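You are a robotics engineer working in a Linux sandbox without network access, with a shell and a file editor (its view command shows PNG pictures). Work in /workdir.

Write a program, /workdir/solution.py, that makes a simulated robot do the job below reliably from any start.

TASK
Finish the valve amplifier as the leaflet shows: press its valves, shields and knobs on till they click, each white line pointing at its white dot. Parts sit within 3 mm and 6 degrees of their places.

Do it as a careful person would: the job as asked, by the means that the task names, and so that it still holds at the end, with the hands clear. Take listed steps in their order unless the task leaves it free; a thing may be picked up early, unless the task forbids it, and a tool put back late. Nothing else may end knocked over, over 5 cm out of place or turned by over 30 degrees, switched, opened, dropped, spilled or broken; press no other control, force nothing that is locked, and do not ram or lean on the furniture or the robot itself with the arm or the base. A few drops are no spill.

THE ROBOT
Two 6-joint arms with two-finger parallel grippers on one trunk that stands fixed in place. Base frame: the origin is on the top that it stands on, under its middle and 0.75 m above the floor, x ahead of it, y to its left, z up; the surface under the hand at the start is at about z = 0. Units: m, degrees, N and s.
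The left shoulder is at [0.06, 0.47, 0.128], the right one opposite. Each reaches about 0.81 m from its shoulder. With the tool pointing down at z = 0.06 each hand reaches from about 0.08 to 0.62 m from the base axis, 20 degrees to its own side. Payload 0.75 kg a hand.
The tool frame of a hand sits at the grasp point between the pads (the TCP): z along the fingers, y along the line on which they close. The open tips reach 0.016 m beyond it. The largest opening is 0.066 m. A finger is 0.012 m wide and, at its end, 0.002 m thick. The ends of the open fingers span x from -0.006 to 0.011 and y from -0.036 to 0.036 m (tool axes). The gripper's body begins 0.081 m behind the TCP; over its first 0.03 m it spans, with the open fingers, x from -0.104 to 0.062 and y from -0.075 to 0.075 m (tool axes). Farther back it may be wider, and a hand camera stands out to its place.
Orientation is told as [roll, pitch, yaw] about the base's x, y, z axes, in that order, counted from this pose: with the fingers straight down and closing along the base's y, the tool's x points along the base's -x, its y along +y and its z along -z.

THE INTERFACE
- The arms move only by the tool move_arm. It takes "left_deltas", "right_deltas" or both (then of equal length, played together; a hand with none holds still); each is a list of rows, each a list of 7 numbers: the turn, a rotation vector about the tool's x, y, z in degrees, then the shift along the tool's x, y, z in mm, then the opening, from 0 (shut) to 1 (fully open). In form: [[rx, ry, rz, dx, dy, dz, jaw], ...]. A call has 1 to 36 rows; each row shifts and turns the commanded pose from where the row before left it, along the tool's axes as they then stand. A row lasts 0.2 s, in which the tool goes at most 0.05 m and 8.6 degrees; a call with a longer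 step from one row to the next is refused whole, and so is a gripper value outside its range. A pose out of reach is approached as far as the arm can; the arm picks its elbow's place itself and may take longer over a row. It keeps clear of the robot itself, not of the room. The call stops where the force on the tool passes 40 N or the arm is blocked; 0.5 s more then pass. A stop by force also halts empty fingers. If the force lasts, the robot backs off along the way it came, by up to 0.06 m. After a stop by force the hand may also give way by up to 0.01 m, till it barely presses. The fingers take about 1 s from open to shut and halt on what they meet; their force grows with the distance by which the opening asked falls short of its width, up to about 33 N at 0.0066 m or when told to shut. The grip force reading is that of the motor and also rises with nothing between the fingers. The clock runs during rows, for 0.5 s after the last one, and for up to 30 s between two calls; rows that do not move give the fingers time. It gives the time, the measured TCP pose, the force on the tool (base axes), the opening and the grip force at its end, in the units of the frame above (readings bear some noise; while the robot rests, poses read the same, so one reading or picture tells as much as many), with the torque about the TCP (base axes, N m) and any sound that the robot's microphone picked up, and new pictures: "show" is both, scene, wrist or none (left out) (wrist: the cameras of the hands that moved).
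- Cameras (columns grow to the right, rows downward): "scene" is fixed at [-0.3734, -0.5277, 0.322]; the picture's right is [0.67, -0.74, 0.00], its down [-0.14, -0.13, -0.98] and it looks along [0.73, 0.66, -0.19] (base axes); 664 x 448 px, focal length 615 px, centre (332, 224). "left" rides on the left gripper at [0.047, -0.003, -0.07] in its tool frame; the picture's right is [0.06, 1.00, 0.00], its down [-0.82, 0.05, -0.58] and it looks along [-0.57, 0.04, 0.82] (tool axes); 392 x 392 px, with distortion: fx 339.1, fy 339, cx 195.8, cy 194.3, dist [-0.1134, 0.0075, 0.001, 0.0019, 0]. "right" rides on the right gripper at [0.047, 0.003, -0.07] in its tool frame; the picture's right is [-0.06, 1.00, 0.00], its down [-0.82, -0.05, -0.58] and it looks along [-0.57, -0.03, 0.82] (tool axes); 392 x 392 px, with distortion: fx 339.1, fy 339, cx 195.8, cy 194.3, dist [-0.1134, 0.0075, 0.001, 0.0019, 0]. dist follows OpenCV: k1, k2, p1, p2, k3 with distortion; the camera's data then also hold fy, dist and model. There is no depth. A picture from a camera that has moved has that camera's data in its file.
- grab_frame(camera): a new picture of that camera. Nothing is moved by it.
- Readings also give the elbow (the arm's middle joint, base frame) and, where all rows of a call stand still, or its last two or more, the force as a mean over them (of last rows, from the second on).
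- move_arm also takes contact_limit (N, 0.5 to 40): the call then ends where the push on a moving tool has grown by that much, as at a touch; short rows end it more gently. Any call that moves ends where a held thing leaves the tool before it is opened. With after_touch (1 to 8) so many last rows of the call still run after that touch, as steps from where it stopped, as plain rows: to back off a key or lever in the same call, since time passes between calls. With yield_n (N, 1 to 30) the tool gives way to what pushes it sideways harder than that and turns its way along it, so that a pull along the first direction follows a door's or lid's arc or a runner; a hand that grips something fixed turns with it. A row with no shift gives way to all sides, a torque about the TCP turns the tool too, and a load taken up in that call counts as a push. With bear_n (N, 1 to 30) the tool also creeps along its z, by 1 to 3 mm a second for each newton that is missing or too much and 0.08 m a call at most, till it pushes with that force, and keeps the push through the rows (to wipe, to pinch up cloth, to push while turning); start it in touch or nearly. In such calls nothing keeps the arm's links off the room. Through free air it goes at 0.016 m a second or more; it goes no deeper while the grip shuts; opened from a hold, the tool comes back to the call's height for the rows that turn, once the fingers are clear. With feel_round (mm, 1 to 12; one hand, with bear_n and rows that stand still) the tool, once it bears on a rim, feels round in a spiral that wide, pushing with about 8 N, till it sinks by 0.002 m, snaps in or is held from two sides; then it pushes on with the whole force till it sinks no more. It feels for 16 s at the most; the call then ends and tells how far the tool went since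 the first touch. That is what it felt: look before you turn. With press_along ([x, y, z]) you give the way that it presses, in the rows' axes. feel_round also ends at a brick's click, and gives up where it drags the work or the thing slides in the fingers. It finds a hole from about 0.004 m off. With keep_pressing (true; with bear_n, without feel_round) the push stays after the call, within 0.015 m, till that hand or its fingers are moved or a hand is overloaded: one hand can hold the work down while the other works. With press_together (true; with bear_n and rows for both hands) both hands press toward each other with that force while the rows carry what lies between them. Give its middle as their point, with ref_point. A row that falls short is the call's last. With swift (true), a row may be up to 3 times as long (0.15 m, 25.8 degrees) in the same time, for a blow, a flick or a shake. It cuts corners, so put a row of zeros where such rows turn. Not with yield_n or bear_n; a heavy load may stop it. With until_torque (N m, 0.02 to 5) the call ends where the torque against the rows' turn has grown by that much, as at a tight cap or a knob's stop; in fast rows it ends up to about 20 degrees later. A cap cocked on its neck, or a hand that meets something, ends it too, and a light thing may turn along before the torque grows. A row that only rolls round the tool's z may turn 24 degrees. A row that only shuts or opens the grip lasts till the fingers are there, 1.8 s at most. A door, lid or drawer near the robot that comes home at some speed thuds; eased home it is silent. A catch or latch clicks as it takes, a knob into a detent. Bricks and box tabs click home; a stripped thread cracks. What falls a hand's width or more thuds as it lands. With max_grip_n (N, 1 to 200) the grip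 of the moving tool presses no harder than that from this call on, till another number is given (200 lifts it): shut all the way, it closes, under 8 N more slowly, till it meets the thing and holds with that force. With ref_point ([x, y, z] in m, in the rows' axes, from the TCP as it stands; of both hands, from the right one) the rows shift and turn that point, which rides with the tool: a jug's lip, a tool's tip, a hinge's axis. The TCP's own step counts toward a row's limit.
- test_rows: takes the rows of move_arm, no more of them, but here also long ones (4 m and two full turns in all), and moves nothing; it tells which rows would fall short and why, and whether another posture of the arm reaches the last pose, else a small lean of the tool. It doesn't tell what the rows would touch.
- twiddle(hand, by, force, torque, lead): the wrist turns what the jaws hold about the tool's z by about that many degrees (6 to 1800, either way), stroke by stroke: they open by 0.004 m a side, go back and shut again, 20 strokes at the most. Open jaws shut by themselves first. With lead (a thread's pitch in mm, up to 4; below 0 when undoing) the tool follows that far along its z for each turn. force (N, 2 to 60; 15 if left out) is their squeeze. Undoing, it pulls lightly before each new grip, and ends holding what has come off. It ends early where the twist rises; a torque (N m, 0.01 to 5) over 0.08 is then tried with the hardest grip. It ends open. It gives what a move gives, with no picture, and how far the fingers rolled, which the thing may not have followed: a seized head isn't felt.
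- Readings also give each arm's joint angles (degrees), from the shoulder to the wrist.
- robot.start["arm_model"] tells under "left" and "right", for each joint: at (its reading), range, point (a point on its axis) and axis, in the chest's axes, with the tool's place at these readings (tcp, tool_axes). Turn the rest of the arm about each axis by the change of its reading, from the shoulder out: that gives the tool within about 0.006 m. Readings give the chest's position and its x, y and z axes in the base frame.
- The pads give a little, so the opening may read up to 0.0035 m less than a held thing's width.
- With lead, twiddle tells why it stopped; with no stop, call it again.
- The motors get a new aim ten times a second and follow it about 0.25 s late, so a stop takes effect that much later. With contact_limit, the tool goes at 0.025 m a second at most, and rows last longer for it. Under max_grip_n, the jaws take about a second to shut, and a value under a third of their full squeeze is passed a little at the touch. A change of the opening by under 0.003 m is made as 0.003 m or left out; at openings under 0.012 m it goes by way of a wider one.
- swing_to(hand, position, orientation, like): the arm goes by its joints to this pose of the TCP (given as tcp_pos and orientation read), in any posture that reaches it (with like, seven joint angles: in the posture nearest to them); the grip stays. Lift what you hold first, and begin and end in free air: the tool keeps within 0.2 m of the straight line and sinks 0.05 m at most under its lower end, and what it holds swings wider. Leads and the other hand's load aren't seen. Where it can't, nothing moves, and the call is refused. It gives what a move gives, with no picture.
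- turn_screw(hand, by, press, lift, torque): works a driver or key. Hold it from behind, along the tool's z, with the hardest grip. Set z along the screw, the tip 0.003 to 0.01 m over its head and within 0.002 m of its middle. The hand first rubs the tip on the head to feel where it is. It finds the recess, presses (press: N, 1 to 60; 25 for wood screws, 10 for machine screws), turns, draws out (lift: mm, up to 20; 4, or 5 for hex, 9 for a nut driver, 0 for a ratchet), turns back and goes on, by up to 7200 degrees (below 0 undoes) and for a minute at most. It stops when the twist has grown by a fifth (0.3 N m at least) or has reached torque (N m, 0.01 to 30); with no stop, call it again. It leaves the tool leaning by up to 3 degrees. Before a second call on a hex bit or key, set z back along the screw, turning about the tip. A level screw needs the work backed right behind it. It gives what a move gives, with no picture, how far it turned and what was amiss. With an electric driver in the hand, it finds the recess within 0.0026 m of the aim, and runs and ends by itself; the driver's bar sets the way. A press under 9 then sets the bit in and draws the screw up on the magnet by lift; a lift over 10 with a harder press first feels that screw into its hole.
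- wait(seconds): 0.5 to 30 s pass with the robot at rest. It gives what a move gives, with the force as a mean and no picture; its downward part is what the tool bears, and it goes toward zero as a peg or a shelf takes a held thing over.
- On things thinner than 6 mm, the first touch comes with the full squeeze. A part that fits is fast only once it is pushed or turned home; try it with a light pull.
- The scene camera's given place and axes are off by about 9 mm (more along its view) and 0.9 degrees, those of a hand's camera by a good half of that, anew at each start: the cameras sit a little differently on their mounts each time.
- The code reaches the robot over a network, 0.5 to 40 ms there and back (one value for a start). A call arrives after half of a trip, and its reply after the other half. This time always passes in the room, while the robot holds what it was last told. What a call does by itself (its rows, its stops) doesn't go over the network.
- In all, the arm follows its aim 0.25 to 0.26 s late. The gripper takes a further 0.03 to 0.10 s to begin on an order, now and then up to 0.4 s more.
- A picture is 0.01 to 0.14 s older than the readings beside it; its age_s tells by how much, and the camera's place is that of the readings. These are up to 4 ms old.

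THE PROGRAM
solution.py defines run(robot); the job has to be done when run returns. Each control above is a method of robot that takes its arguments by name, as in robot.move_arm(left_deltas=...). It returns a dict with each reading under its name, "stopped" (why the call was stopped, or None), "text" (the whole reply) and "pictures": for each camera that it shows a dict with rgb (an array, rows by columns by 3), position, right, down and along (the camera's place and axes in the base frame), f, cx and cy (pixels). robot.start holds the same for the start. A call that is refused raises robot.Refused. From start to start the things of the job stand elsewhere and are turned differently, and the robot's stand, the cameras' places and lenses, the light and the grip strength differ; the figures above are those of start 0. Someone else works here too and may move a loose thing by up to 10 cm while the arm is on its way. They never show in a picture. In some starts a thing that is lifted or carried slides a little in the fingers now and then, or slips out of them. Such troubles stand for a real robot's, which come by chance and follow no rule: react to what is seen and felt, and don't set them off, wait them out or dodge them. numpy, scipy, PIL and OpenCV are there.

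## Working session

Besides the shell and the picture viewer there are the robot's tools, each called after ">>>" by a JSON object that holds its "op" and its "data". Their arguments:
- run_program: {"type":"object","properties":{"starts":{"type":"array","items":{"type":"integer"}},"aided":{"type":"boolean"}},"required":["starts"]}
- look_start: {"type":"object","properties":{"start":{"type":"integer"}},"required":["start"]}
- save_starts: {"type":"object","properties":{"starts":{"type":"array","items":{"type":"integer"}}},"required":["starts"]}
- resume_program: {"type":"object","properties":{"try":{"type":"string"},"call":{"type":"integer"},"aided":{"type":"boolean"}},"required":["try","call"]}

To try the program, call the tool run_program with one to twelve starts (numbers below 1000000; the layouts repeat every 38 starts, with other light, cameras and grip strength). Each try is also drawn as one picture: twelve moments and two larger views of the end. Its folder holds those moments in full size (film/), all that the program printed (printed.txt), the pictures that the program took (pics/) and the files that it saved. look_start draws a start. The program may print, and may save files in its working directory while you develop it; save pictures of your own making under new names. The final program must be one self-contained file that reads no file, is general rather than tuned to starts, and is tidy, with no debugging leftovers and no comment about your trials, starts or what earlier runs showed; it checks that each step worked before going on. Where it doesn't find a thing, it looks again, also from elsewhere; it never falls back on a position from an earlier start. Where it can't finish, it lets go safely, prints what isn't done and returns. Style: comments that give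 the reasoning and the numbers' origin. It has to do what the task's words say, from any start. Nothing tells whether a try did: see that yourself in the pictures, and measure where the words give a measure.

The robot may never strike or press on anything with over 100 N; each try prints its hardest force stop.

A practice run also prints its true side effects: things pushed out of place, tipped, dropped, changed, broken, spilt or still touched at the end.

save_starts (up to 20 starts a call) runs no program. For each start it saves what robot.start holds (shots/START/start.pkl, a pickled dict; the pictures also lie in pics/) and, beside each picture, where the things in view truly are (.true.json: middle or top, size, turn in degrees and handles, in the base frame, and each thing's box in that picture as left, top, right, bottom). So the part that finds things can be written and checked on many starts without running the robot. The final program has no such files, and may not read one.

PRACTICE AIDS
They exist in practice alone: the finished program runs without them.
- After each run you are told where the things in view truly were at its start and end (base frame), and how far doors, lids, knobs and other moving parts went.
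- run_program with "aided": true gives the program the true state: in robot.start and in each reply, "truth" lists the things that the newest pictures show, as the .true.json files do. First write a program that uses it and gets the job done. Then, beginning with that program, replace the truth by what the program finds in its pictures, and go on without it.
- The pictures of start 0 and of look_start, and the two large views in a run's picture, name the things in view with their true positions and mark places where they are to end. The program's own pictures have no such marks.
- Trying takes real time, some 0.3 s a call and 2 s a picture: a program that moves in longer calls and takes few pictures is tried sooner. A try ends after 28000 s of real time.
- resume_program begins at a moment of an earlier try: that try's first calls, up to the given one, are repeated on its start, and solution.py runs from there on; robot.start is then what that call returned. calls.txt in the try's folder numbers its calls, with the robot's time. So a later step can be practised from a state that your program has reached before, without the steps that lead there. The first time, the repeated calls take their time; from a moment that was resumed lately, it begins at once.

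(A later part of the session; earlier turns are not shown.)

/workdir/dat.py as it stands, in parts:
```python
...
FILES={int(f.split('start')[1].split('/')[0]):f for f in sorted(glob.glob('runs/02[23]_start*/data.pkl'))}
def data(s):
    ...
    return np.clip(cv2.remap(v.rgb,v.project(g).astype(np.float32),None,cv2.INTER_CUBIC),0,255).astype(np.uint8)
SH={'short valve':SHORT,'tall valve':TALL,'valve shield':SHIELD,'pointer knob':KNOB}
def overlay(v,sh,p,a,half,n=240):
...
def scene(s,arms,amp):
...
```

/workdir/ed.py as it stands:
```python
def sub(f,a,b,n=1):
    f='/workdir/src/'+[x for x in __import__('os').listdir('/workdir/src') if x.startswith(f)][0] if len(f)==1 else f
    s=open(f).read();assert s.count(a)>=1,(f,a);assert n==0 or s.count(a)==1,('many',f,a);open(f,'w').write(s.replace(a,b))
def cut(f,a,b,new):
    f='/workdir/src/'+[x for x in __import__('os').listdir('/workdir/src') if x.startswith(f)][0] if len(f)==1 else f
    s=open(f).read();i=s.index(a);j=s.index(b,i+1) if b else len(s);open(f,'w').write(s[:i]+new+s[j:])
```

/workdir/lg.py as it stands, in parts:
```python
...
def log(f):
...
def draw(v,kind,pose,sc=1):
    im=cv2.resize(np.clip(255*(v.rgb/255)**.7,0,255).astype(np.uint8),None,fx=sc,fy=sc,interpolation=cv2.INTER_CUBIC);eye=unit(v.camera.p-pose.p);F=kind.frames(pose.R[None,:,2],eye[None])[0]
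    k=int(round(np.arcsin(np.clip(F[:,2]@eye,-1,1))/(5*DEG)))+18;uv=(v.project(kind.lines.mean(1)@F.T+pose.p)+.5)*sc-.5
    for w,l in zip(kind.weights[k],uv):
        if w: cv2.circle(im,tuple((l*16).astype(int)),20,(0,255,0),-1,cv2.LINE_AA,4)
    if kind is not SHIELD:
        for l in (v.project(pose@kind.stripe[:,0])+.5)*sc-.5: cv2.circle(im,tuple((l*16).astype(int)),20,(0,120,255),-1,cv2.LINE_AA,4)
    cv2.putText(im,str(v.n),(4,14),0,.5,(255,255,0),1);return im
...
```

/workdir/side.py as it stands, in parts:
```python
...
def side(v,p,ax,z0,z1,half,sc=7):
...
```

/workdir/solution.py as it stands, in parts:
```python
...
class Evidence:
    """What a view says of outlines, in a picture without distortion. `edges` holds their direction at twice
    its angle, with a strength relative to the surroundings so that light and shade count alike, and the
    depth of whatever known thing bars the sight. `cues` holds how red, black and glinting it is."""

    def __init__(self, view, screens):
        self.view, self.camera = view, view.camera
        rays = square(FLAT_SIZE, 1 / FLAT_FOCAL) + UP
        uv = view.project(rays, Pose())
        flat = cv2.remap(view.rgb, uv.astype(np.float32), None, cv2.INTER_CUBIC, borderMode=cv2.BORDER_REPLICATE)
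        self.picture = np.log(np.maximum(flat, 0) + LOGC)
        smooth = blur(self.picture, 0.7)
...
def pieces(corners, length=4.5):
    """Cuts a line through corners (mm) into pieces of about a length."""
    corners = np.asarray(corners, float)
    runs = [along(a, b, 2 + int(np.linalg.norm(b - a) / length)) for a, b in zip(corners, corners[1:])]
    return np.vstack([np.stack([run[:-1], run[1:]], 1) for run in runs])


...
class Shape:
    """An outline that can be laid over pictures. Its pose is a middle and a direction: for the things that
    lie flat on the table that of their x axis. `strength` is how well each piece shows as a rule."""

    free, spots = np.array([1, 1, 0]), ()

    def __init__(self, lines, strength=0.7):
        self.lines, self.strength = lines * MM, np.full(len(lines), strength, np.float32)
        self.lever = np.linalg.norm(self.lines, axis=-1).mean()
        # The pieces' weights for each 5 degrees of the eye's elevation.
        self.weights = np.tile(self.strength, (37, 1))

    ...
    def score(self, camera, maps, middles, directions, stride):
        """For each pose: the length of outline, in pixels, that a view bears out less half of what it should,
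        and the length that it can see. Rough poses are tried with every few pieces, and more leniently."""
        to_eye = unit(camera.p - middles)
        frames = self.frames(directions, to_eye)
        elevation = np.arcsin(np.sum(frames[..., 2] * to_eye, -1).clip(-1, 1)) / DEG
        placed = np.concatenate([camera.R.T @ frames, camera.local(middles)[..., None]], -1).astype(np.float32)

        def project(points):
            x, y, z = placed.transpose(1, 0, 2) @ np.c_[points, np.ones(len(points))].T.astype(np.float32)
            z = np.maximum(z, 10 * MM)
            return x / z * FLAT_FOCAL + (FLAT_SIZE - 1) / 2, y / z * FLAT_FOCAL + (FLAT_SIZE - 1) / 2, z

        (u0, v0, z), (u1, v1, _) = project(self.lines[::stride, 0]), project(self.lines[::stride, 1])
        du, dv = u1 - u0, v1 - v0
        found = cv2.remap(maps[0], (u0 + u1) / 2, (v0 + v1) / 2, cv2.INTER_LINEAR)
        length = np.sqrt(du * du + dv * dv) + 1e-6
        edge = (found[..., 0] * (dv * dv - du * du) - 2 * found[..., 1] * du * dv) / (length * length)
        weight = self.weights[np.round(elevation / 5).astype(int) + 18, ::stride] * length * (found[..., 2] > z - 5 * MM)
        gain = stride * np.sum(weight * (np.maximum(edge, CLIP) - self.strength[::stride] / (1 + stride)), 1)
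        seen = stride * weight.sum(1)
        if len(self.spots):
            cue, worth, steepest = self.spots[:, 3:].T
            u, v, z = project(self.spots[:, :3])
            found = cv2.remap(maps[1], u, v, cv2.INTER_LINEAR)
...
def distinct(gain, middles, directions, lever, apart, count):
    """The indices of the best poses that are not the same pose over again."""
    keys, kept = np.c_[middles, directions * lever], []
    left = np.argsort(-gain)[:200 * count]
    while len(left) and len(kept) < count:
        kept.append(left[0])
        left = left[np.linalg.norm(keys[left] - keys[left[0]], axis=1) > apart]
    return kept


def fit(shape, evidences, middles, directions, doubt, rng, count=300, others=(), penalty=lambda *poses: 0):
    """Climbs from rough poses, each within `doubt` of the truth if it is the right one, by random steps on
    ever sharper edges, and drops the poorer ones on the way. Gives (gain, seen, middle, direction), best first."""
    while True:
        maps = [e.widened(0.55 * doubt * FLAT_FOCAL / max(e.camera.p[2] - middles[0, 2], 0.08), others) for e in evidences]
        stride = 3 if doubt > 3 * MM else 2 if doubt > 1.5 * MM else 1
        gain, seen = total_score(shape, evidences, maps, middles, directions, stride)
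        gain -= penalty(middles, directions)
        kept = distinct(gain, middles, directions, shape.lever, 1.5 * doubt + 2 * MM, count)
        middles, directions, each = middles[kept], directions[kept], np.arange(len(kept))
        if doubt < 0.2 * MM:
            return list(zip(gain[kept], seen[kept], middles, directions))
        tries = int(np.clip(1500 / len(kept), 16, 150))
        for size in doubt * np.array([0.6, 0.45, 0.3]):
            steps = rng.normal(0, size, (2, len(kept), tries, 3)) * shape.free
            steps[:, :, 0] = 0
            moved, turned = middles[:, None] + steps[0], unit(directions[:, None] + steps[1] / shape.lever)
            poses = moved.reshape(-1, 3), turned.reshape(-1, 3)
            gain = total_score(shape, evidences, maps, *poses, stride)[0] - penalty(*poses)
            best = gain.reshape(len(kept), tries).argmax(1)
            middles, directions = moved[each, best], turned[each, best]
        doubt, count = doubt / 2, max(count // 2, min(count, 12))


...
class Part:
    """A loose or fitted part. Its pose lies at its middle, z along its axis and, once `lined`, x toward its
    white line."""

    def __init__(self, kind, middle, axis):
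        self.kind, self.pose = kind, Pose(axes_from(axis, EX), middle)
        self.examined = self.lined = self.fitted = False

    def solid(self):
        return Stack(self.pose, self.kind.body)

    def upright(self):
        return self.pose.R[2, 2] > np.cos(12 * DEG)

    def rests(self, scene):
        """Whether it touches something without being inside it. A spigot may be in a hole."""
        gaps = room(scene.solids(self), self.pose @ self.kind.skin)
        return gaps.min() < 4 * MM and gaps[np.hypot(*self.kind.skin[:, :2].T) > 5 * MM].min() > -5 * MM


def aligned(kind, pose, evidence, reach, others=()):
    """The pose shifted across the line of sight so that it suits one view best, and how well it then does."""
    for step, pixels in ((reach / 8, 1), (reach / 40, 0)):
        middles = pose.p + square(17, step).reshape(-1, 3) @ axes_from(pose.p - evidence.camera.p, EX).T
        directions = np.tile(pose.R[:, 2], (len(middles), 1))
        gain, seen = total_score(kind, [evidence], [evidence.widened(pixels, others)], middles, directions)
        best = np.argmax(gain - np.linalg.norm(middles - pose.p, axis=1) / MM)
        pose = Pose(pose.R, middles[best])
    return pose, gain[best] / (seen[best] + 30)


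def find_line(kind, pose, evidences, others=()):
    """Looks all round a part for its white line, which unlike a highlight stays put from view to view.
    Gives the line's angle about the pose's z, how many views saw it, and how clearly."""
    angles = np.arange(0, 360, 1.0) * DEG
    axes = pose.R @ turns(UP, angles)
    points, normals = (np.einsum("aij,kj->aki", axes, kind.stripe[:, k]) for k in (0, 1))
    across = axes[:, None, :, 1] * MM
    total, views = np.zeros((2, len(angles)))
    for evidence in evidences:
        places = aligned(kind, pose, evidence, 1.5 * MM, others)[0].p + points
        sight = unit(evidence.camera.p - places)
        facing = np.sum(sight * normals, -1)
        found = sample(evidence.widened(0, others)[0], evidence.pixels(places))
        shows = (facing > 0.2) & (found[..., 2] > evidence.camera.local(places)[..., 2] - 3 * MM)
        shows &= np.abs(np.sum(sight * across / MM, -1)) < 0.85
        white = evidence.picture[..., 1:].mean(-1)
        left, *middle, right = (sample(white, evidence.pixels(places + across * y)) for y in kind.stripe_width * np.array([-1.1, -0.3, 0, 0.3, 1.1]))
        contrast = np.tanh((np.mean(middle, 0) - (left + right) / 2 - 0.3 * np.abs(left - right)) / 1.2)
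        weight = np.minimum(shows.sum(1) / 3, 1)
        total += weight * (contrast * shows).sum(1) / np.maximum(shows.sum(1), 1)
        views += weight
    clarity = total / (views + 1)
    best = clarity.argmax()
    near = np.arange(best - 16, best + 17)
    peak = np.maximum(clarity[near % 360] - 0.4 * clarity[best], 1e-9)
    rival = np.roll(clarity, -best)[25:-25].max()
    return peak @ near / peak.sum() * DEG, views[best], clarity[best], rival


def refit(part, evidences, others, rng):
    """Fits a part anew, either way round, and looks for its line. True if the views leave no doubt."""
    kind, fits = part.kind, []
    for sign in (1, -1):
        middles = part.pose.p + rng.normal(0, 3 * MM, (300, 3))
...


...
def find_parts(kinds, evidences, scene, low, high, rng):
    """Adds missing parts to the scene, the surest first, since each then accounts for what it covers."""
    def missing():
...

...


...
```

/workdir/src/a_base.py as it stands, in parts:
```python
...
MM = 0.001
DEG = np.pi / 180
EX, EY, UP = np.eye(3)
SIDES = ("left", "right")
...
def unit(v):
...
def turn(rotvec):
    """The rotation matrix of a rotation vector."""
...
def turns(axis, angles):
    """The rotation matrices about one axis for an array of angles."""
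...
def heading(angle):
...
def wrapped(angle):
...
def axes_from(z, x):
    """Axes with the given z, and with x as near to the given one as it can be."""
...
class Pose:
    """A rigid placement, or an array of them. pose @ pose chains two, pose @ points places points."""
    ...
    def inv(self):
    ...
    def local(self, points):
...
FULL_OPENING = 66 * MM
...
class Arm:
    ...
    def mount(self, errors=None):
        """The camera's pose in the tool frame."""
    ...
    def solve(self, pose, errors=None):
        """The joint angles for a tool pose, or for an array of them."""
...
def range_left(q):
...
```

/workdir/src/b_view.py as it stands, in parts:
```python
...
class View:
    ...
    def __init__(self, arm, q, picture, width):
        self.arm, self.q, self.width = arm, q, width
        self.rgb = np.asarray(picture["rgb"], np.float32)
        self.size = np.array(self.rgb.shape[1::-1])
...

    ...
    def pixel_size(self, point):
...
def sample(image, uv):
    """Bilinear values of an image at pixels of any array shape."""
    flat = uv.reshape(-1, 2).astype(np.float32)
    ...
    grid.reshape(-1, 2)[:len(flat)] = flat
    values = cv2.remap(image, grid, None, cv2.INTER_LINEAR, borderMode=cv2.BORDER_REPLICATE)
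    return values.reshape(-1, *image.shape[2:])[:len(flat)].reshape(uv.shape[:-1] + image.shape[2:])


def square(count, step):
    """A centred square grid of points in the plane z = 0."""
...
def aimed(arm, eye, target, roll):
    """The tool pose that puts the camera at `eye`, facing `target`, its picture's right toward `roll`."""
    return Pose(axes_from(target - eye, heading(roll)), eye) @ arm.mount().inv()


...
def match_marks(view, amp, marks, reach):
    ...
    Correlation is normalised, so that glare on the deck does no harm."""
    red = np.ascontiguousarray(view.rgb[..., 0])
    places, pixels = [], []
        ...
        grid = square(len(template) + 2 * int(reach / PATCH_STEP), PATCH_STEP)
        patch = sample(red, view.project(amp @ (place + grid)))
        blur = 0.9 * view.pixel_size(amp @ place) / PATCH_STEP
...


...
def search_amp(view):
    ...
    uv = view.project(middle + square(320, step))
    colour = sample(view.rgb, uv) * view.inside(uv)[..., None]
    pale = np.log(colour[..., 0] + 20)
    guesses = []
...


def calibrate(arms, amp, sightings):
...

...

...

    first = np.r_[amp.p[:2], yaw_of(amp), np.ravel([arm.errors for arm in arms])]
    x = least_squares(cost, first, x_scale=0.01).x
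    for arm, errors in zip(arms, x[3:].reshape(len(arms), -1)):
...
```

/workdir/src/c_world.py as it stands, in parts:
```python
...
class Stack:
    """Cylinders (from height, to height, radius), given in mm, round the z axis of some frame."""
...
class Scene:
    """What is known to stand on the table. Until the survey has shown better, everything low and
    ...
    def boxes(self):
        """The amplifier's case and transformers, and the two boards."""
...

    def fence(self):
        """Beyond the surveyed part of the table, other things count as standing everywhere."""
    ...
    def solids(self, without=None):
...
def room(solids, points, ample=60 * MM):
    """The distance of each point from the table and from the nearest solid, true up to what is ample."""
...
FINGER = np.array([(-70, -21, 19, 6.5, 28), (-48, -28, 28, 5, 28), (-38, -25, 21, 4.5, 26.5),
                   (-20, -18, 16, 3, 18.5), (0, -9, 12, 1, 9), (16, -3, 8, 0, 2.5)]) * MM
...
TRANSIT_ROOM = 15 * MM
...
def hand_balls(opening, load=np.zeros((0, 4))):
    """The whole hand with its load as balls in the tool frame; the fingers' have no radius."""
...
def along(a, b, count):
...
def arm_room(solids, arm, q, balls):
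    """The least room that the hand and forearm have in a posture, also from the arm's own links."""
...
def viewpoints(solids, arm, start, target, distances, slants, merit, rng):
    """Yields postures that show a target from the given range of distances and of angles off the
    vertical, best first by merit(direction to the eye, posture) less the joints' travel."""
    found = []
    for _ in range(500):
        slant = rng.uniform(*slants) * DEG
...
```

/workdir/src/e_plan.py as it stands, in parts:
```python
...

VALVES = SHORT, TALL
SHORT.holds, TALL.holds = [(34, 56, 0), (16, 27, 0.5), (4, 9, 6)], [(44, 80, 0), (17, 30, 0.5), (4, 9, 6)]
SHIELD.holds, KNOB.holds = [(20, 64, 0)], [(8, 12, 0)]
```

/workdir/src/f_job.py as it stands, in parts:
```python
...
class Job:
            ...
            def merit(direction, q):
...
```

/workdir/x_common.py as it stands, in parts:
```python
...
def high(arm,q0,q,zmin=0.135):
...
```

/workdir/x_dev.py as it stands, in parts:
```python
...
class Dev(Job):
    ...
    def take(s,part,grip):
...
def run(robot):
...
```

View /workdir/v/a.png

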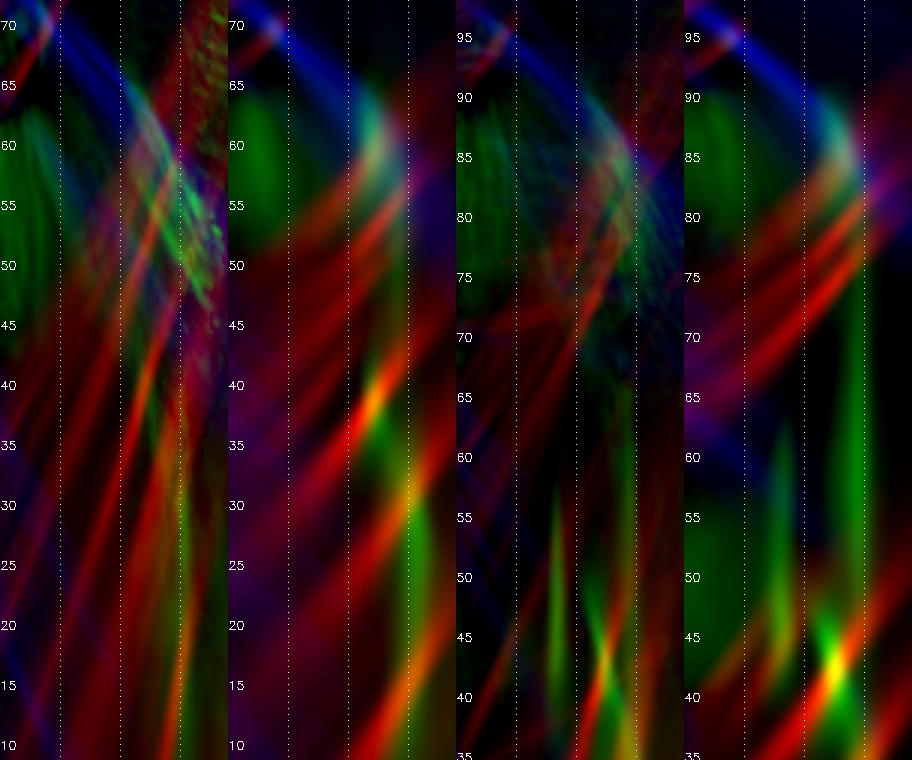

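```bash
cd /workdir; cat > src/d_find.py <<'E'


# --------------------------------------------------------------------------- finding things by their outlines

FLAT_SIZE, FLAT_FOCAL = 432, 340.0
RED, BLACK, GLINT = range(3)


def ramp(x, low, high):
    return np.clip((x - low) / (high - low), 0, 1)


def blur(image, pixels):
    return cv2.GaussianBlur(np.float32(image), (0, 0), pixels)


def slopes(image):
    return [cv2.Scharr(image, -1, *order, scale=1 / 32) for order in ((1, 0), (0, 1))]


def packed(*layers):
    """Maps are kept as whole thousandths, which halves the memory that they take."""
    return (np.dstack(layers) * 1000).astype(np.int16)


def unpacked(values):
    return values * np.float32(0.001)


class Evidence:
    """What a view says of outlines, in a picture without distortion. `edges` holds their direction at twice
    its angle, with a strength relative to the surroundings so that light and shade count alike. `cues` holds
    how red, black and glinting it is, and `depth` how far off a known thing bars the sight."""

    def __init__(self, view, screens):
        self.view, self.camera = view, view.camera
        rays = square(FLAT_SIZE, 1 / FLAT_FOCAL) + UP
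        uv = view.project(rays, Pose()).astype(np.float32)
        picture = np.log(cv2.remap(view.rgb, uv, None, cv2.INTER_CUBIC, borderMode=cv2.BORDER_REPLICATE) + np.float32(20))
        smooth = blur(picture, 0.7)
        gx, gy = slopes(smooth)
        (gxx, gxy), (_, gyy) = slopes(gx), slopes(gy)
        # With the curvature added, a thin line answers in its middle, as a step does.
        xx, yy, xy = gx * gx + gxx * gxx + gxy * gxy, gy * gy + gyy * gyy + gxy * gxy, gx * gy + gxy * (gxx + gyy)
        power, lines = (xx + yy).mean(-1), np.dstack([(xx - yy).mean(-1), 2 * xy.mean(-1)])
        # Slopes under 0.015 a pixel are grain.
        self.edges = packed(lines / (0.5 * power + blur(power, 3) + 0.015 ** 2)[..., None])

        depth = np.full((FLAT_SIZE // 3,) * 2, 9.0)
        for screen in screens:
            depth = np.minimum(depth, screen.depth(self.camera.p, rays[1::3, 1::3] @ self.camera.R.T))
        depth = cv2.resize(depth, (FLAT_SIZE,) * 2, interpolation=cv2.INTER_NEAREST) * view.inside(uv, 3)
        for sign in (1, -1):
            corners = np.array([[(x, sign * (view.width / 2 + y), z) for x in (least, most) for y in (inner, outer)]
                                for z, least, most, inner, outer in FINGER[2:]])
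            for piece in zip(corners, corners[1:]):
                hull = cv2.convexHull(self.pixels(view.tool @ np.vstack(piece)).astype(np.int32))
                cv2.fillConvexPoly(depth, hull, 0)
                cv2.polylines(depth, [hull], True, 0, 8)
        self.depth = packed(depth)

        # Pins, mica and the chrome cap glint: they have strong edges in more than one direction.
        glint = np.sqrt(np.maximum(blur(power, 4) - np.linalg.norm(blur(lines, 4), axis=-1), 0) / 2)
        light = smooth.max(-1)
        self.cues = packed(ramp(smooth[..., 0] - smooth[..., 1], 0.35, 0.7),
                           ramp(np.percentile(light[depth > 0], 70) - light, 0.3, 0.8), ramp(glint, 0.025, 0.065))
        # Green and blue tell white from the red base as well as from the black one.
        self.white = packed(picture[..., 1:].mean(-1))[..., 0]

    def pixels(self, points):
        P = self.camera.local(points)
        return P[..., :2] / np.maximum(P[..., 2:], 1e-3) * FLAT_FOCAL + (FLAT_SIZE - 1) / 2

    def at(self, layers, points):
        return unpacked(sample(layers, self.pixels(points)))

    def shows(self, points, depth=None):
        free = self.at((self.depth if depth is None else depth)[..., 0], points)
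        return free > np.abs(self.camera.local(points)[..., 2] - 3 * MM)

    def uncovered(self, others):
        """Where in the picture there is none of the other parts."""
        free = np.ones(self.white.shape, np.uint8)
        for part in others:
            if self.camera.local(part.pose.p)[2] > part.kind.length:
                cv2.fillConvexPoly(free, cv2.convexHull(self.pixels(part.pose @ part.kind.skin).astype(np.int32)), 0)
        return cv2.erode(free, None)[..., None]

    def widened(self, pixels, others, with_cues=True):
        """Edges with depth, and cues. They are spread out, for poses that are still some pixels off, and lack
        what other parts account for."""
        free = self.uncovered(others)
        edges = self.edges * free
        if pixels > 0.5:
            edges = blur(edges, pixels) * np.float32(np.hypot(1, pixels / 1.1))
            edges /= np.maximum(unpacked(cv2.magnitude(*cv2.split(edges))), 1)[..., None]
        cues = blur(self.cues * free, max(pixels, 1)).astype(np.int16) if with_cues else None
        return np.dstack([edges.astype(np.int16), self.depth]), cues


def pieces(corners, length=4.5):
    """Cuts a line through corners (mm) into pieces of about a length."""
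    corners = np.asarray(corners, float)
    runs = [along(a, b, 2 + int(np.linalg.norm(b - a) / length)) for a, b in zip(corners, corners[1:])]
    return np.vstack([np.stack([run[:-1], run[1:]], 1) for run in runs])


def ring(x, y, z, radius):
    angles = np.linspace(0, 2 * np.pi, 1 + 2 * max(4, int(0.7 * radius)))
    return pieces(np.c_[x + radius * np.cos(angles), y + radius * np.sin(angles), z + 0 * angles], 99)


def oblong(x, y, z):
    return pieces([(-x, -y, z), (x, -y, z), (x, y, z), (-x, y, z), (-x, -y, z)], 6)


class Shape:
    """An outline that can be laid over pictures. Its pose is a middle and a direction: for the things that
    lie flat on the table that of their x axis. `strength` is how well each piece shows as a rule."""

    free, spots = np.array([1, 1, 0]), ()

    def __init__(self, lines, strength=0.7):
        self.lines, self.strength = lines * MM, np.full(len(lines), strength, np.float32)
        self.lever = np.linalg.norm(self.lines, axis=-1).mean()
        # The pieces' weights for each 5 degrees of the eye's elevation.
        self.weights = np.tile(self.strength, (37, 1))

    def frames(self, directions, to_eye):
        up = np.broadcast_to(UP, directions.shape)
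        return np.stack([directions, np.cross(up, directions), up], -1)

    def score(self, camera, maps, middles, directions, stride):
        """For each pose: the length of outline, in pixels, that a view bears out less half of what it should,
        and the length that it can see. Rough poses are tried with every few pieces, and more leniently."""
        to_eye = unit(camera.p - middles)
        frames = self.frames(directions, to_eye)
        elevation = np.arcsin(np.sum(frames[..., 2] * to_eye, -1).clip(-1, 1)) / DEG
        placed = np.concatenate([camera.R.T @ frames, camera.local(middles)[..., None]], -1).astype(np.float32)

        def project(points):
            x, y, z = placed.transpose(1, 0, 2) @ np.c_[points, np.ones(len(points))].T.astype(np.float32)
            z = np.maximum(z, 10 * MM)
            return x / z * FLAT_FOCAL + (FLAT_SIZE - 1) / 2, y / z * FLAT_FOCAL + (FLAT_SIZE - 1) / 2, z

        def read(layers, u, v):
            return [unpacked(layer) for layer in cv2.split(cv2.remap(layers, u, v, cv2.INTER_LINEAR))]

        (u0, v0, z), (u1, v1, _) = project(self.lines[::stride, 0]), project(self.lines[::stride, 1])
        du, dv = u1 - u0, v1 - v0
        straight, slanted, depth = read(maps[0], (u0 + u1) / 2, (v0 + v1) / 2)
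        length = np.sqrt(du * du + dv * dv) + 1e-6
        edge = np.maximum((straight * (dv * dv - du * du) - 2 * slanted * du * dv) / (length * length), -0.3)
        weight = self.weights[np.round(elevation / 5).astype(int) + 18, ::stride] * length * (depth > z - 5 * MM)
        gain = stride * np.sum(weight * (edge - self.strength[::stride] / (1 + stride)), 1)
        seen = stride * weight.sum(1)
        if len(self.spots):
            cue, worth, steepest = self.spots[:, 3:].T
            u, v, z = project(self.spots[:, :3])
            weight = worth * MM * FLAT_FOCAL / z * (read(maps[0], u, v)[2] > z - 5 * MM) * (elevation[:, None] < steepest)
            gain += np.sum(weight * (np.choose(cue.astype(int), read(maps[1], u, v)) - 0.55), 1)
            seen += weight.sum(1)
        return gain, seen


class Kind(Shape):
    """A kind of part: a solid of revolution, given in mm from its foot. Its direction is that of its axis, and
    its outline's x faces the eye.
    body: cylinders (from height, to height, radius) that the hand has to respect
    holds: where it may be pinched (from height, to height, cost)
    opaque: frusta (height, radius, height, radius) that hide what lies behind them
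    flanks: frusta with a strength
    rims: (height, radius, strength)
    spots: (x, y, height, cue, worth in mm of outline, greatest elevation from which it shows)
    line: the white line's ends (radius, height, radius, height) and its width"""

    free = np.ones(3)

    def __init__(self, name, wanted, body, holds, opaque, flanks, rims, spots=(), line=None):
        length = body[-1][1]
        self.name, self.wanted, self.holds = name, wanted, holds
        self.length, self.radius = length * MM, max(radius for _, _, radius in body) * MM
        self.body = np.array(body) - [length / 2, length / 2, 0]
        self.skin = np.vstack([ring(0, 0, h, r)[:, 0] for low, high, r in self.body
                               for h in np.linspace(low, high, 2 + int((high - low) / 10))]) * MM
        groups = [(pieces([(0, sign * r0, h0), (0, sign * r1, h1)]), strength)
                  for h0, r0, h1, r1, strength in flanks for sign in (1, -1)]
        groups += [(ring(0, 0, h, r), strength) for h, r, strength in rims]
        lines = np.vstack([group for group, _ in groups])
        super().__init__(lines - UP * length / 2, [strength for group, strength in groups for _ in group])
        self.spots = np.array([(x * MM, y * MM, (h - length / 2) * MM, *rest) for x, y, h, *rest in spots])
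        if line:
            r0, h0, r1, h1, width = np.array(line) * MM
            self.line, self.line_width = along(EX * r0 + UP * h0, EX * r1 + UP * h1, 10) - UP * self.length / 2, width
            self.line_faces = UP if h0 == h1 else EX
        _, slope, rise = unit(lines[:, 1] - lines[:, 0]).T
        for weights, elevation in zip(self.weights, np.arange(-90, 91, 5) * DEG):
            sight = np.array([np.cos(elevation), 0, np.sin(elevation)])
            x, y, z = np.moveaxis(lines[:, :1] + np.arange(1, length)[:, None] * sight, -1, 0)
            for h0, r0, h1, r1 in opaque:
                inside = (z > h0 + 0.5) & (z < h1 - 0.5) & (np.hypot(x, y) < np.interp(z, (h0, h1), (r0, r1)) - 0.7)
                weights[inside.any(1)] = 0
            # A cone's flank is its outline only when seen from the side.
            weights[(rise > 0.1) & (np.abs(slope * sight[2]) > 0.3)] = 0

    def frames(self, directions, to_eye):
        across = unit(np.cross(directions, to_eye))
        return np.stack([np.cross(across, directions), across, directions], -1)


def valve(name, length, base, mica, colour, worth):
    """From the foot up: spigot and pins, the base, glass with two mica discs, and a chrome cap."""
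    socle, cone = (13, 14.9, base, 14.9), (length - 9.6, 12.5, length, 3.9)
    return Kind(name, 2,
                body=[(0, 13, 4), (13, base, 14.7), (base, length - 8, 13.8), (length - 8, length - 4, 8.5),
                      (length - 4, length, 4)],
                holds=[(base + 5, length - 14, 0), (16, base - 3, 0.5), (4, 9, 6)],
                opaque=[(0, 4, 13, 4), socle, (mica, 5, length - 20, 5), (length - 16, 11.5, *cone[:2]), cone],
                flanks=[(*socle, 0.8), (2, 9.4, 11, 9.4, 0.5), (2, 3.5, 11, 3.5, 0.5),
                        (base + 2, 14.1, length - 10, 14.1, 0.4), (*cone, 0.3)],
                rims=[(13.5, 14.7, 0.65), (base, 14.9, 0.5), (mica, 12.2, 0.75), (length - 21, 12.1, 0.4),
                      (length - 16.3, 12.6, 0.45), (*cone[:2], 0.4), (*cone[2:], 0.35)],
                spots=[(0, 0, length - 13, GLINT, 25, 91), (0, 0, 7, GLINT, 25, 30), (0, 0, mica - 2, GLINT, 12, 50)]
                + [(x, y, (13 + base) / 2, colour, worth, 68) for x, y in ((14, 0), (11, -9), (11, 9))],
                line=(15, 16, 15, base - 3, 3.1))


# All measures below were taken from hand camera pictures of the things in known places.
SHORT, TALL = VALVES = valve("short valve", 69, 30.3, 38.4, RED, 18), valve("tall valve", 95, 33.3, 42, BLACK, 3)
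SHIELD = Kind("shield", 2, body=[(0, 76, 18.2)], holds=[(20, 64, 0)], opaque=[(0, 18, 76, 18)],
              flanks=[(2, 18, 74, 18, 0.85)], rims=[(0.3, 18.1, 0.7), (76, 16.9, 0.7), (76, 8.7, 0.7)])
KNOB = Kind("knob", 3, body=[(0, 2.6, 11.7), (2.6, 18, 10.3)], holds=[(8, 12, 0)],
            opaque=[(0, 11.8, 2.6, 11.8), (0, 10.3, 17.5, 10.3)],
            flanks=[(0, 11.9, 2.6, 11.9, 0.7), (4, 10.4, 17, 10.4, 0.8), (5, 2.5, 16, 2.5, 0.35), (5, 6.5, 16, 6.5, 0.35)],
            rims=[(0.3, 11.9, 0.7), (17.8, 10.1, 0.6)],
            spots=[(0, 0, 9, BLACK, 12, 91), (0, -6, 9, BLACK, 10, 91), (0, 6, 9, BLACK, 10, 91)],
            line=(1.5, 18, 9, 18, 2.6))

FOAM_TOP = 23.5 * MM
HOLES = np.array([(x, y) for x in (-31, 31) for y in (-35, 35)]) * MM
VALVE_BOARD = Shape(np.vstack([oblong(56, 65.5, 23), oblong(62.5, 72.5, 8)] + [ring(*hole / MM, 23, 5.5) for hole in HOLES]))
KNOB_BOARD = Shape(oblong(65, 80, 8))
# The leaflet's edge and the frames of its pictures, as (across, up the sheet); it leans back by 30 degrees.
LEAFLET = Shape(np.vstack([pieces([(u, w / 2 - 98, w * 0.866) for u, w in line], 14) for line in (
    [(-210, 7), (210, 7), (210, 305), (-210, 305), (-210, 7)], [(-201, 145), (201, 145)],
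    [(-201, 13), (201, 13), (201, 275), (-201, 275), (-201, 13)], [(-100.5, 13), (-100.5, 275)])]), 0.5)


def total_score(shape, evidences, maps, middles, directions, stride=1):
    gain, seen = np.zeros((2, len(middles)))
    for evidence, picture in zip(evidences, maps):
        x, y, z = evidence.camera.local(middles).T
        near = np.flatnonzero(np.maximum(np.abs(x), np.abs(y)) < 0.6 * z + 1.5 * shape.lever)
        for chunk in np.array_split(near, len(near) // 700 + 1) if len(near) else []:
            more = shape.score(evidence.camera, picture, middles[chunk], directions[chunk], stride)
            gain[chunk] += more[0]
            seen[chunk] += more[1]
    return gain, seen


def distinct(gain, middles, directions, lever, apart, count):
    """The indices of the best poses that are not the same pose over again."""
    keys, kept = np.c_[middles, directions * lever], []
    left = np.argsort(-gain)[:200 * count]
    while len(left) and len(kept) < count:
        kept.append(left[0])
        left = left[np.sum((keys[left] - keys[left[0]]) ** 2, axis=1) > apart ** 2]
    return kept


def fit(shape, evidences, middles, directions, doubt, rng, count, others=()):
    """Climbs from rough poses, each within `doubt` of the truth if it is the right one, by random steps on
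    ever sharper edges, and drops the poorer ones on the way. Gives (gain, seen, middle, direction), best first."""
    while True:
        maps = [e.widened(0.55 * doubt * FLAT_FOCAL / max(e.camera.p[2] - middles[0, 2], 0.15), others, len(shape.spots))
                for e in evidences]
        stride = 3 if doubt > 3 * MM else 2 if doubt > 1.5 * MM else 1
        gain, seen = total_score(shape, evidences, maps, middles, directions, stride)
        kept = distinct(gain, middles, directions, shape.lever, 1.5 * doubt + 2 * MM, count)
        middles, directions, each = middles[kept], directions[kept], np.arange(len(kept))
        if doubt < 0.2 * MM:
            return list(zip(gain[kept], seen[kept], middles, directions))
        tries = int(np.clip(1000 / len(kept), 16, 120))
        for size in doubt * np.array([0.6, 0.45, 0.3]):
            steps = rng.normal(0, size, (2, len(kept), tries, 3)) * shape.free
            steps[:, :, 0] = 0
            moved, turned = middles[:, None] + steps[0], unit(directions[:, None] + steps[1] / shape.lever)
            gain, _ = total_score(shape, evidences, maps, moved.reshape(-1, 3), turned.reshape(-1, 3), stride)
            best = gain.reshape(len(kept), tries).argmax(1)
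            middles, directions = moved[each, best], turned[each, best]
        doubt, count, maps = doubt / 2, max(count // 2, min(count, 4)), None


def find_flat(shape, evidences, low, high, yaws, rng):
    """The pose of a thing that lies flat somewhere between two corners, or None."""
    count = int(np.prod(np.subtract(high, low)) * np.ptp(yaws) * shape.lever / (7 * MM) ** 3)
    middles = np.c_[rng.uniform(low, high, (count, 2)), np.zeros(count)]
    gain, seen, middle, direction = fit(shape, evidences, middles, heading(rng.uniform(*yaws, count)), 6 * MM, rng, 60)[0]
    return Pose(axes_from(UP, direction), middle) if gain > 0.07 * max(seen, 500) else None


class Part:
    """A loose or fitted part. Its pose lies at its middle, z along its axis and, once `lined`, x toward its
    white line. It counts as `examined` from a close look till something may have moved it."""

    def __init__(self, kind, middle, axis):
        self.kind, self.pose = kind, Pose(axes_from(axis, EX), middle)
        self.examined = self.lined = self.fitted = False

    def solid(self):
        return Stack(self.pose, self.kind.body)

    def upright(self):
        return self.pose.R[2, 2] > np.cos(12 * DEG)

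    def rests(self, scene):
        """Whether it touches something without being inside it. A spigot may be in a hole."""
        gaps = room(scene.solids(self), self.pose @ self.kind.skin, 10 * MM)
        return gaps.min() < 4 * MM and gaps[np.hypot(*self.kind.skin[:, :2].T) > 5 * MM].min() > -5 * MM


def resting_poses(kind, evidences, scene, low, high, rng):
    """Random poses in which a part might lie, stand or lean between two corners, whose heights are those
    of the ground. Its first spot is put only where the views agree on that spot's cue."""
    ahead = kind.spots[0, 2] if len(kind.spots) else 0
    least, most = np.add(low, UP * 6 * MM), np.add(high, UP * (kind.length / 2 + ahead + 5 * MM))
    places = rng.uniform(least, most, (int(np.prod(most - least) / (4.5 * MM) ** 3), 3))
    if len(kind.spots):
        cue, shown = np.zeros((2, len(places)))
        for evidence in evidences:
            layer = (evidence.cues * evidence.uncovered(scene.parts))[..., int(kind.spots[0, 3])]
            shows = evidence.shows(places)
            cue += shows * evidence.at(blur(layer, 3), places)
            shown += shows
        places = places[np.argsort((0.5 - cue) / (shown + 1))[:3000]]
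    places = places[room(scene.solids(), places) > 0.5 * kind.radius]
    count = 150000 if len(kind.spots) else 300000
    mode = rng.choice(3, count, p=[0.5, 0.1, 0.4])
    rise = np.choose(mode, [rng.normal(0, 0.06, count), rng.choice([1, 1, -1], count), rng.uniform(-0.4, 1, count)])
    level = np.sqrt(1 - rise ** 2)
    directions = heading(rng.uniform(0, 2 * np.pi, count)) * level[:, None] + rise[:, None] * UP
    middles = rng.choice(places, count) + rng.normal(0, 1.5 * MM, (count, 3)) - ahead * directions
    lowest = middles[:, 2] - np.abs(rise) * kind.length / 2 - level * kind.radius
    kept = (lowest > low[2] - 8 * MM) & (lowest < high[2] + 5 * MM)
    return middles[kept], directions[kept]


def find_parts(kinds, evidences, scene, low, high, rng):
    """Adds missing parts to the scene, the surest first, since each then accounts for what it covers."""
    while set(kinds) & set(scene.missing()):
        known, pool = len(scene.parts), []
        for kind in kinds:
            if kind in scene.missing():
                poses = resting_poses(kind, evidences, scene, low, high, rng)
                pool += [Part(kind, *found[2:]) for found in fit(kind, evidences, *poses, 5 * MM, rng, 400, scene.parts)]
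        while True:
            maps = [evidence.widened(0, scene.parts) for evidence in evidences]
            scores = [(*np.ravel(total_score(part.kind, evidences, maps, part.pose.p[None], part.pose.R[None, :, 2])), part)
                      for part in pool if part.kind in scene.missing() and part.rests(scene)]
            gain, seen, part = max(scores, key=lambda score: score[0], default=(0, 1, None))
            if gain < max(40, 0.04 * seen):
                break
            part.score = gain, gain / seen
            scene.parts.append(part)
        if len(scene.parts) == known:
            break


def aligned(kind, pose, evidence, reach, others=()):
    """The pose shifted across the line of sight so that it suits one view best, and how well it then does."""
    for step, pixels in ((reach / 8, 1), (reach / 40, 0)):
        middles = pose.p + square(17, step).reshape(-1, 3) @ axes_from(pose.p - evidence.camera.p, EX).T
        directions = np.tile(pose.R[:, 2], (len(middles), 1))
        gain, seen = total_score(kind, [evidence], [evidence.widened(pixels, others)], middles, directions)
        best = np.argmax(gain - np.linalg.norm(middles - pose.p, axis=1) / MM)
        pose = Pose(pose.R, middles[best])
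    return pose, gain[best] / (seen[best] + 30)


def line_contrast(kind, pose, evidence, angles, offset=0.0, others=()):
    """For the white line turned to each angle about the pose's z: how well a view shows both of its edges,
    and the share of it that is in sight."""
    axes = pose.R @ turns(UP, angles)
    middles, across = pose.p + np.einsum("aij,kj->aki", axes, kind.line + EY * offset), axes[:, None, :, 1]
    sight = unit(evidence.camera.p - middles)
    shows = evidence.shows(middles, evidence.depth * evidence.uncovered(others))
    shows &= np.sum(sight * (axes @ kind.line_faces)[:, None], -1) > 0.12
    shows &= np.abs(np.sum(sight * across, -1)) < 0.8
    blurred = 1.2 * evidence.view.pixel_size(pose.p)
    steps = [evidence.at(evidence.white, middles + side * across * (kind.line_width / 2 - blurred))
             - evidence.at(evidence.white, middles + side * across * (kind.line_width / 2 + blurred)) for side in (1, -1)]
    contrast = np.sqrt(np.sqrt(np.maximum(steps[0], 0) * np.maximum(steps[1], 0)))
    return (contrast * shows).sum(1) / np.maximum(shows.sum(1), 3), shows.mean(1)


def summit(angles, values):
    """The middle of the highest peak."""
    offsets = wrapped(angles - angles[values.argmax()])
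    weights = np.maximum(values - 0.8 * values.max(), 1e-9) * (np.abs(offsets) < 15 * DEG)
    return angles[values.argmax()] + weights @ offsets / weights.sum()


def find_line(kind, pose, evidences, others):
    """Looks all round a part for its white line, which unlike a highlight stays put from view to view.
    Gives the line's angle about the pose's z, and by how much it outdoes anything else."""
    angles, total, views = np.arange(360) * DEG, 0, 0
    for evidence in evidences:
        contrast, share = line_contrast(kind, aligned(kind, pose, evidence, 1.5 * MM, others)[0], evidence, angles, 0, others)
        total, views = total + contrast * np.minimum(2 * share, 1), views + np.minimum(2 * share, 1)
    clarity = total / (views + 0.5)
    return summit(angles, clarity), clarity.max() - np.roll(clarity, -clarity.argmax())[25:-25].max()


def line_turn(kind, pose, evidence):
    """By how much a part's line is turned from the pose's x in one close view, and how well it shows.
    A knob's line tells that by its own direction, wherever its middle may be."""
    angles = np.arange(-22, 22.1, 0.5) * DEG
    offsets = np.arange(-2, 2.1, 0.1) * MM if kind is KNOB else [0]
    contrast = np.max([line_contrast(kind, pose, evidence, angles, offset)[0] for offset in offsets], 0)
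    return summit(angles, contrast ** 4), contrast.max()


def refit(part, evidences, others, rng):
    """Fits a part anew, either way round, and looks for its line. True if the views leave no doubt."""
    kind, fits = part.kind, []
    for sign in (1, -1):
        middles = part.pose.p + rng.normal(0, 3 * MM, (300, 3))
        directions = unit(sign * part.pose.R[:, 2] + rng.normal(0, 3 * MM / kind.lever, (300, 3)))
        fits.append(fit(kind, evidences, middles, directions, 2.5 * MM, rng, 12, others)[0])
    (gain, seen, middle, axis), (second, *_) = sorted(fits, key=lambda found: -found[0])
    # What nearly stands does stand: at a slant it would fall.
    part.pose, part.quality = Pose(axes_from(UP if axis[2] > np.cos(6 * DEG) else axis, EX), middle), gain / (seen + 100)
    part.margin, part.line = gain - second, None
    if kind is SHIELD or not part.upright():
        return gain - second > 40
    angle, clarity = part.line = find_line(kind, part.pose, evidences, others)
    part.pose, part.lined = part.pose @ Pose(turn(UP * angle)), clarity > 0.2
    return part.lined
E
python3 - <<'E'
from ed import *
cut('e','\n\nVALVES = SHORT, TALL',None,'')
sub('b','self.rgb = np.asarray(picture["rgb"], np.float32)','self.rgb = np.asarray(picture["rgb"], np.uint8)')
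sub('b','''cv2.INTER_LINEAR, borderMode=cv2.BORDER_REPLICATE)
    return values''','''cv2.INTER_LINEAR)
    return values''')
sub('b','''    """Bilinear values of an image at pixels of any array shape."""''','''    """Bilinear values of an image at pixels of any array shape; zero outside it."""''')
sub('b','red = np.ascontiguousarray(view.rgb[..., 0])','red = np.float32(view.rgb[..., 0])')
sub('b','''        patch = sample(red, view.project(amp @ (place + grid)))''','''        patch = sample(red, view.project(amp @ (place + grid)).clip(0, view.size - 1))''')
sub('b','''    colour = sample(view.rgb, uv) * view.inside(uv)[..., None]
    pale = np.log(colour[..., 0] + 20)''','''    pale = np.log(sample(view.rgb, uv)[..., 0] + 20.0)''')
sub('b','x = least_squares(cost, first, x_scale=0.01).x','x = least_squares(cost, first, x_scale=0.01, ftol=1e-3).x')
sub('b','''    return Pose(axes_from(target - eye, heading(roll)), eye) @ arm.mount().inv()''','''    along = unit(target - eye)
    down = unit(np.cross(along, heading(roll)))
    return Pose(np.stack([np.cross(down, along), down, along], -1), eye) @ arm.mount().inv()''')
cut('c','''    found = []
    for _ in range(500):''',None,'''    slant = rng.uniform(*slants, (2500, 1)) * DEG
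    directions = np.sin(slant) * heading(rng.uniform(0, 7, len(slant))) + np.cos(slant) * UP
    eyes = target + directions * rng.uniform(*distances, slant.shape)
    postures = arm.solve(aimed(arm, eyes, target, rng.uniform(0, 7, len(slant))))
    usable = (range_left(postures) > 3 * DEG) & (np.abs(postures[:, 3]) < 115 * DEG)
    postures, directions = postures[usable], directions[usable]
    balls = hand_balls(FULL_OPENING)
    for q in postures[np.argsort(0.06 * np.abs(postures - start).max(1) - merit(directions, postures))]:
        if arm_room(solids, arm, q, balls) > TRANSIT_ROOM:
            yield q
''')
sub('c','best first by merit(direction to the eye, posture) less','best first by merit(directions to the eye, postures) less')
sub('c','''    def fence(self):''','''    def missing(self):
        return [kind for kind in (*VALVES, SHIELD, KNOB) if sum(part.kind is kind for part in self.parts) < kind.wanted]

    def fence(self):''')
sub('lg.py',"pose@kind.stripe[:,0]","pose@kind.line[::2]")
E
cat > t5.py <<'E'
import sys,resource
exec(open('dat.py').read())
rng=np.random.default_rng(0);out={}
for s in list(FILES)[int(sys.argv[1])::2]:
    arms,amp,V,P,T=data(s);sc=Scene(arms.values());sc.amp=amp;t0=time.process_time();V=[v for v in V if v.tag=='survey'];y=amp.p[1];N={t['name']:t for t in T};o=[]
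    ev=lambda V:[Evidence(v,sc.boxes()) for v in V];L,R=([v for v in V if v.arm.side==x] for x in SIDES)
    sc.leaflet=find_flat(LEAFLET,ev(L[4:8]+R[4:8]),(.48,y-.22),(.68,y+.22),(-2,-1.15),rng)
    sc.valve_board=find_flat(VALVE_BOARD,ev(L[:8]),(.12,y+.1),(.48,y+.4),(0,np.pi),rng)
    sc.knob_board=find_flat(KNOB_BOARD,ev(R[:8]),(.12,y-.4),(.48,y-.1),(0,np.pi),rng);t1=time.process_time()
    for p,n in((sc.leaflet,'amplifier leaflet'),(sc.valve_board,'valve board'),(sc.knob_board,'knob board')): o.append('%.0f'%(np.linalg.norm((p.p-N[n]['c'])[:2])/MM) if p else 'NONE')
    sc.clutter=[]
    find_parts((SHORT,TALL),ev(L),sc,(.08,y+.05,0),(.54,y+.45,.008),rng)
    find_parts((SHIELD,KNOB),ev(R),sc,(.08,y-.42,0),(.54,y-.05,.008),rng)
    for p in sc.parts:
        t=min([t for t in P if SH[t['name']] is p.kind],key=lambda t:np.linalg.norm(t['c']-p.pose.p));d=np.linalg.norm(t['c']-p.pose.p)/MM;tl=np.arccos(p.pose.R[2,2])/DEG
        o.append('%s%s%.2f'%(p.kind.name[:2],'' if d<4 and abs(tl-t['tilt'])<8 else '!!(%.0f,%.0f,%d)'%(d,tl,t['tilt']),p.score[1]))
    print(s,'%.0f+%.0fs'%(t1-t0,time.process_time()-t1),[k.name for k in sc.missing()] or '',' '.join(o),flush=True)
E
export OMP_NUM_THREADS=1 OPENBLAS_NUM_THREADS=1; python3 t14.py 24 25 > o2.txt & python3 t5.py 0 > o0.txt; python3 t5.py 1 > o1.txt; wait; cat o0.txt o1.txt o2.txt
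```

```text
Still running in the background as job /tmp/bash_jobs.1000/c9e22381b41c (pid 742).
```

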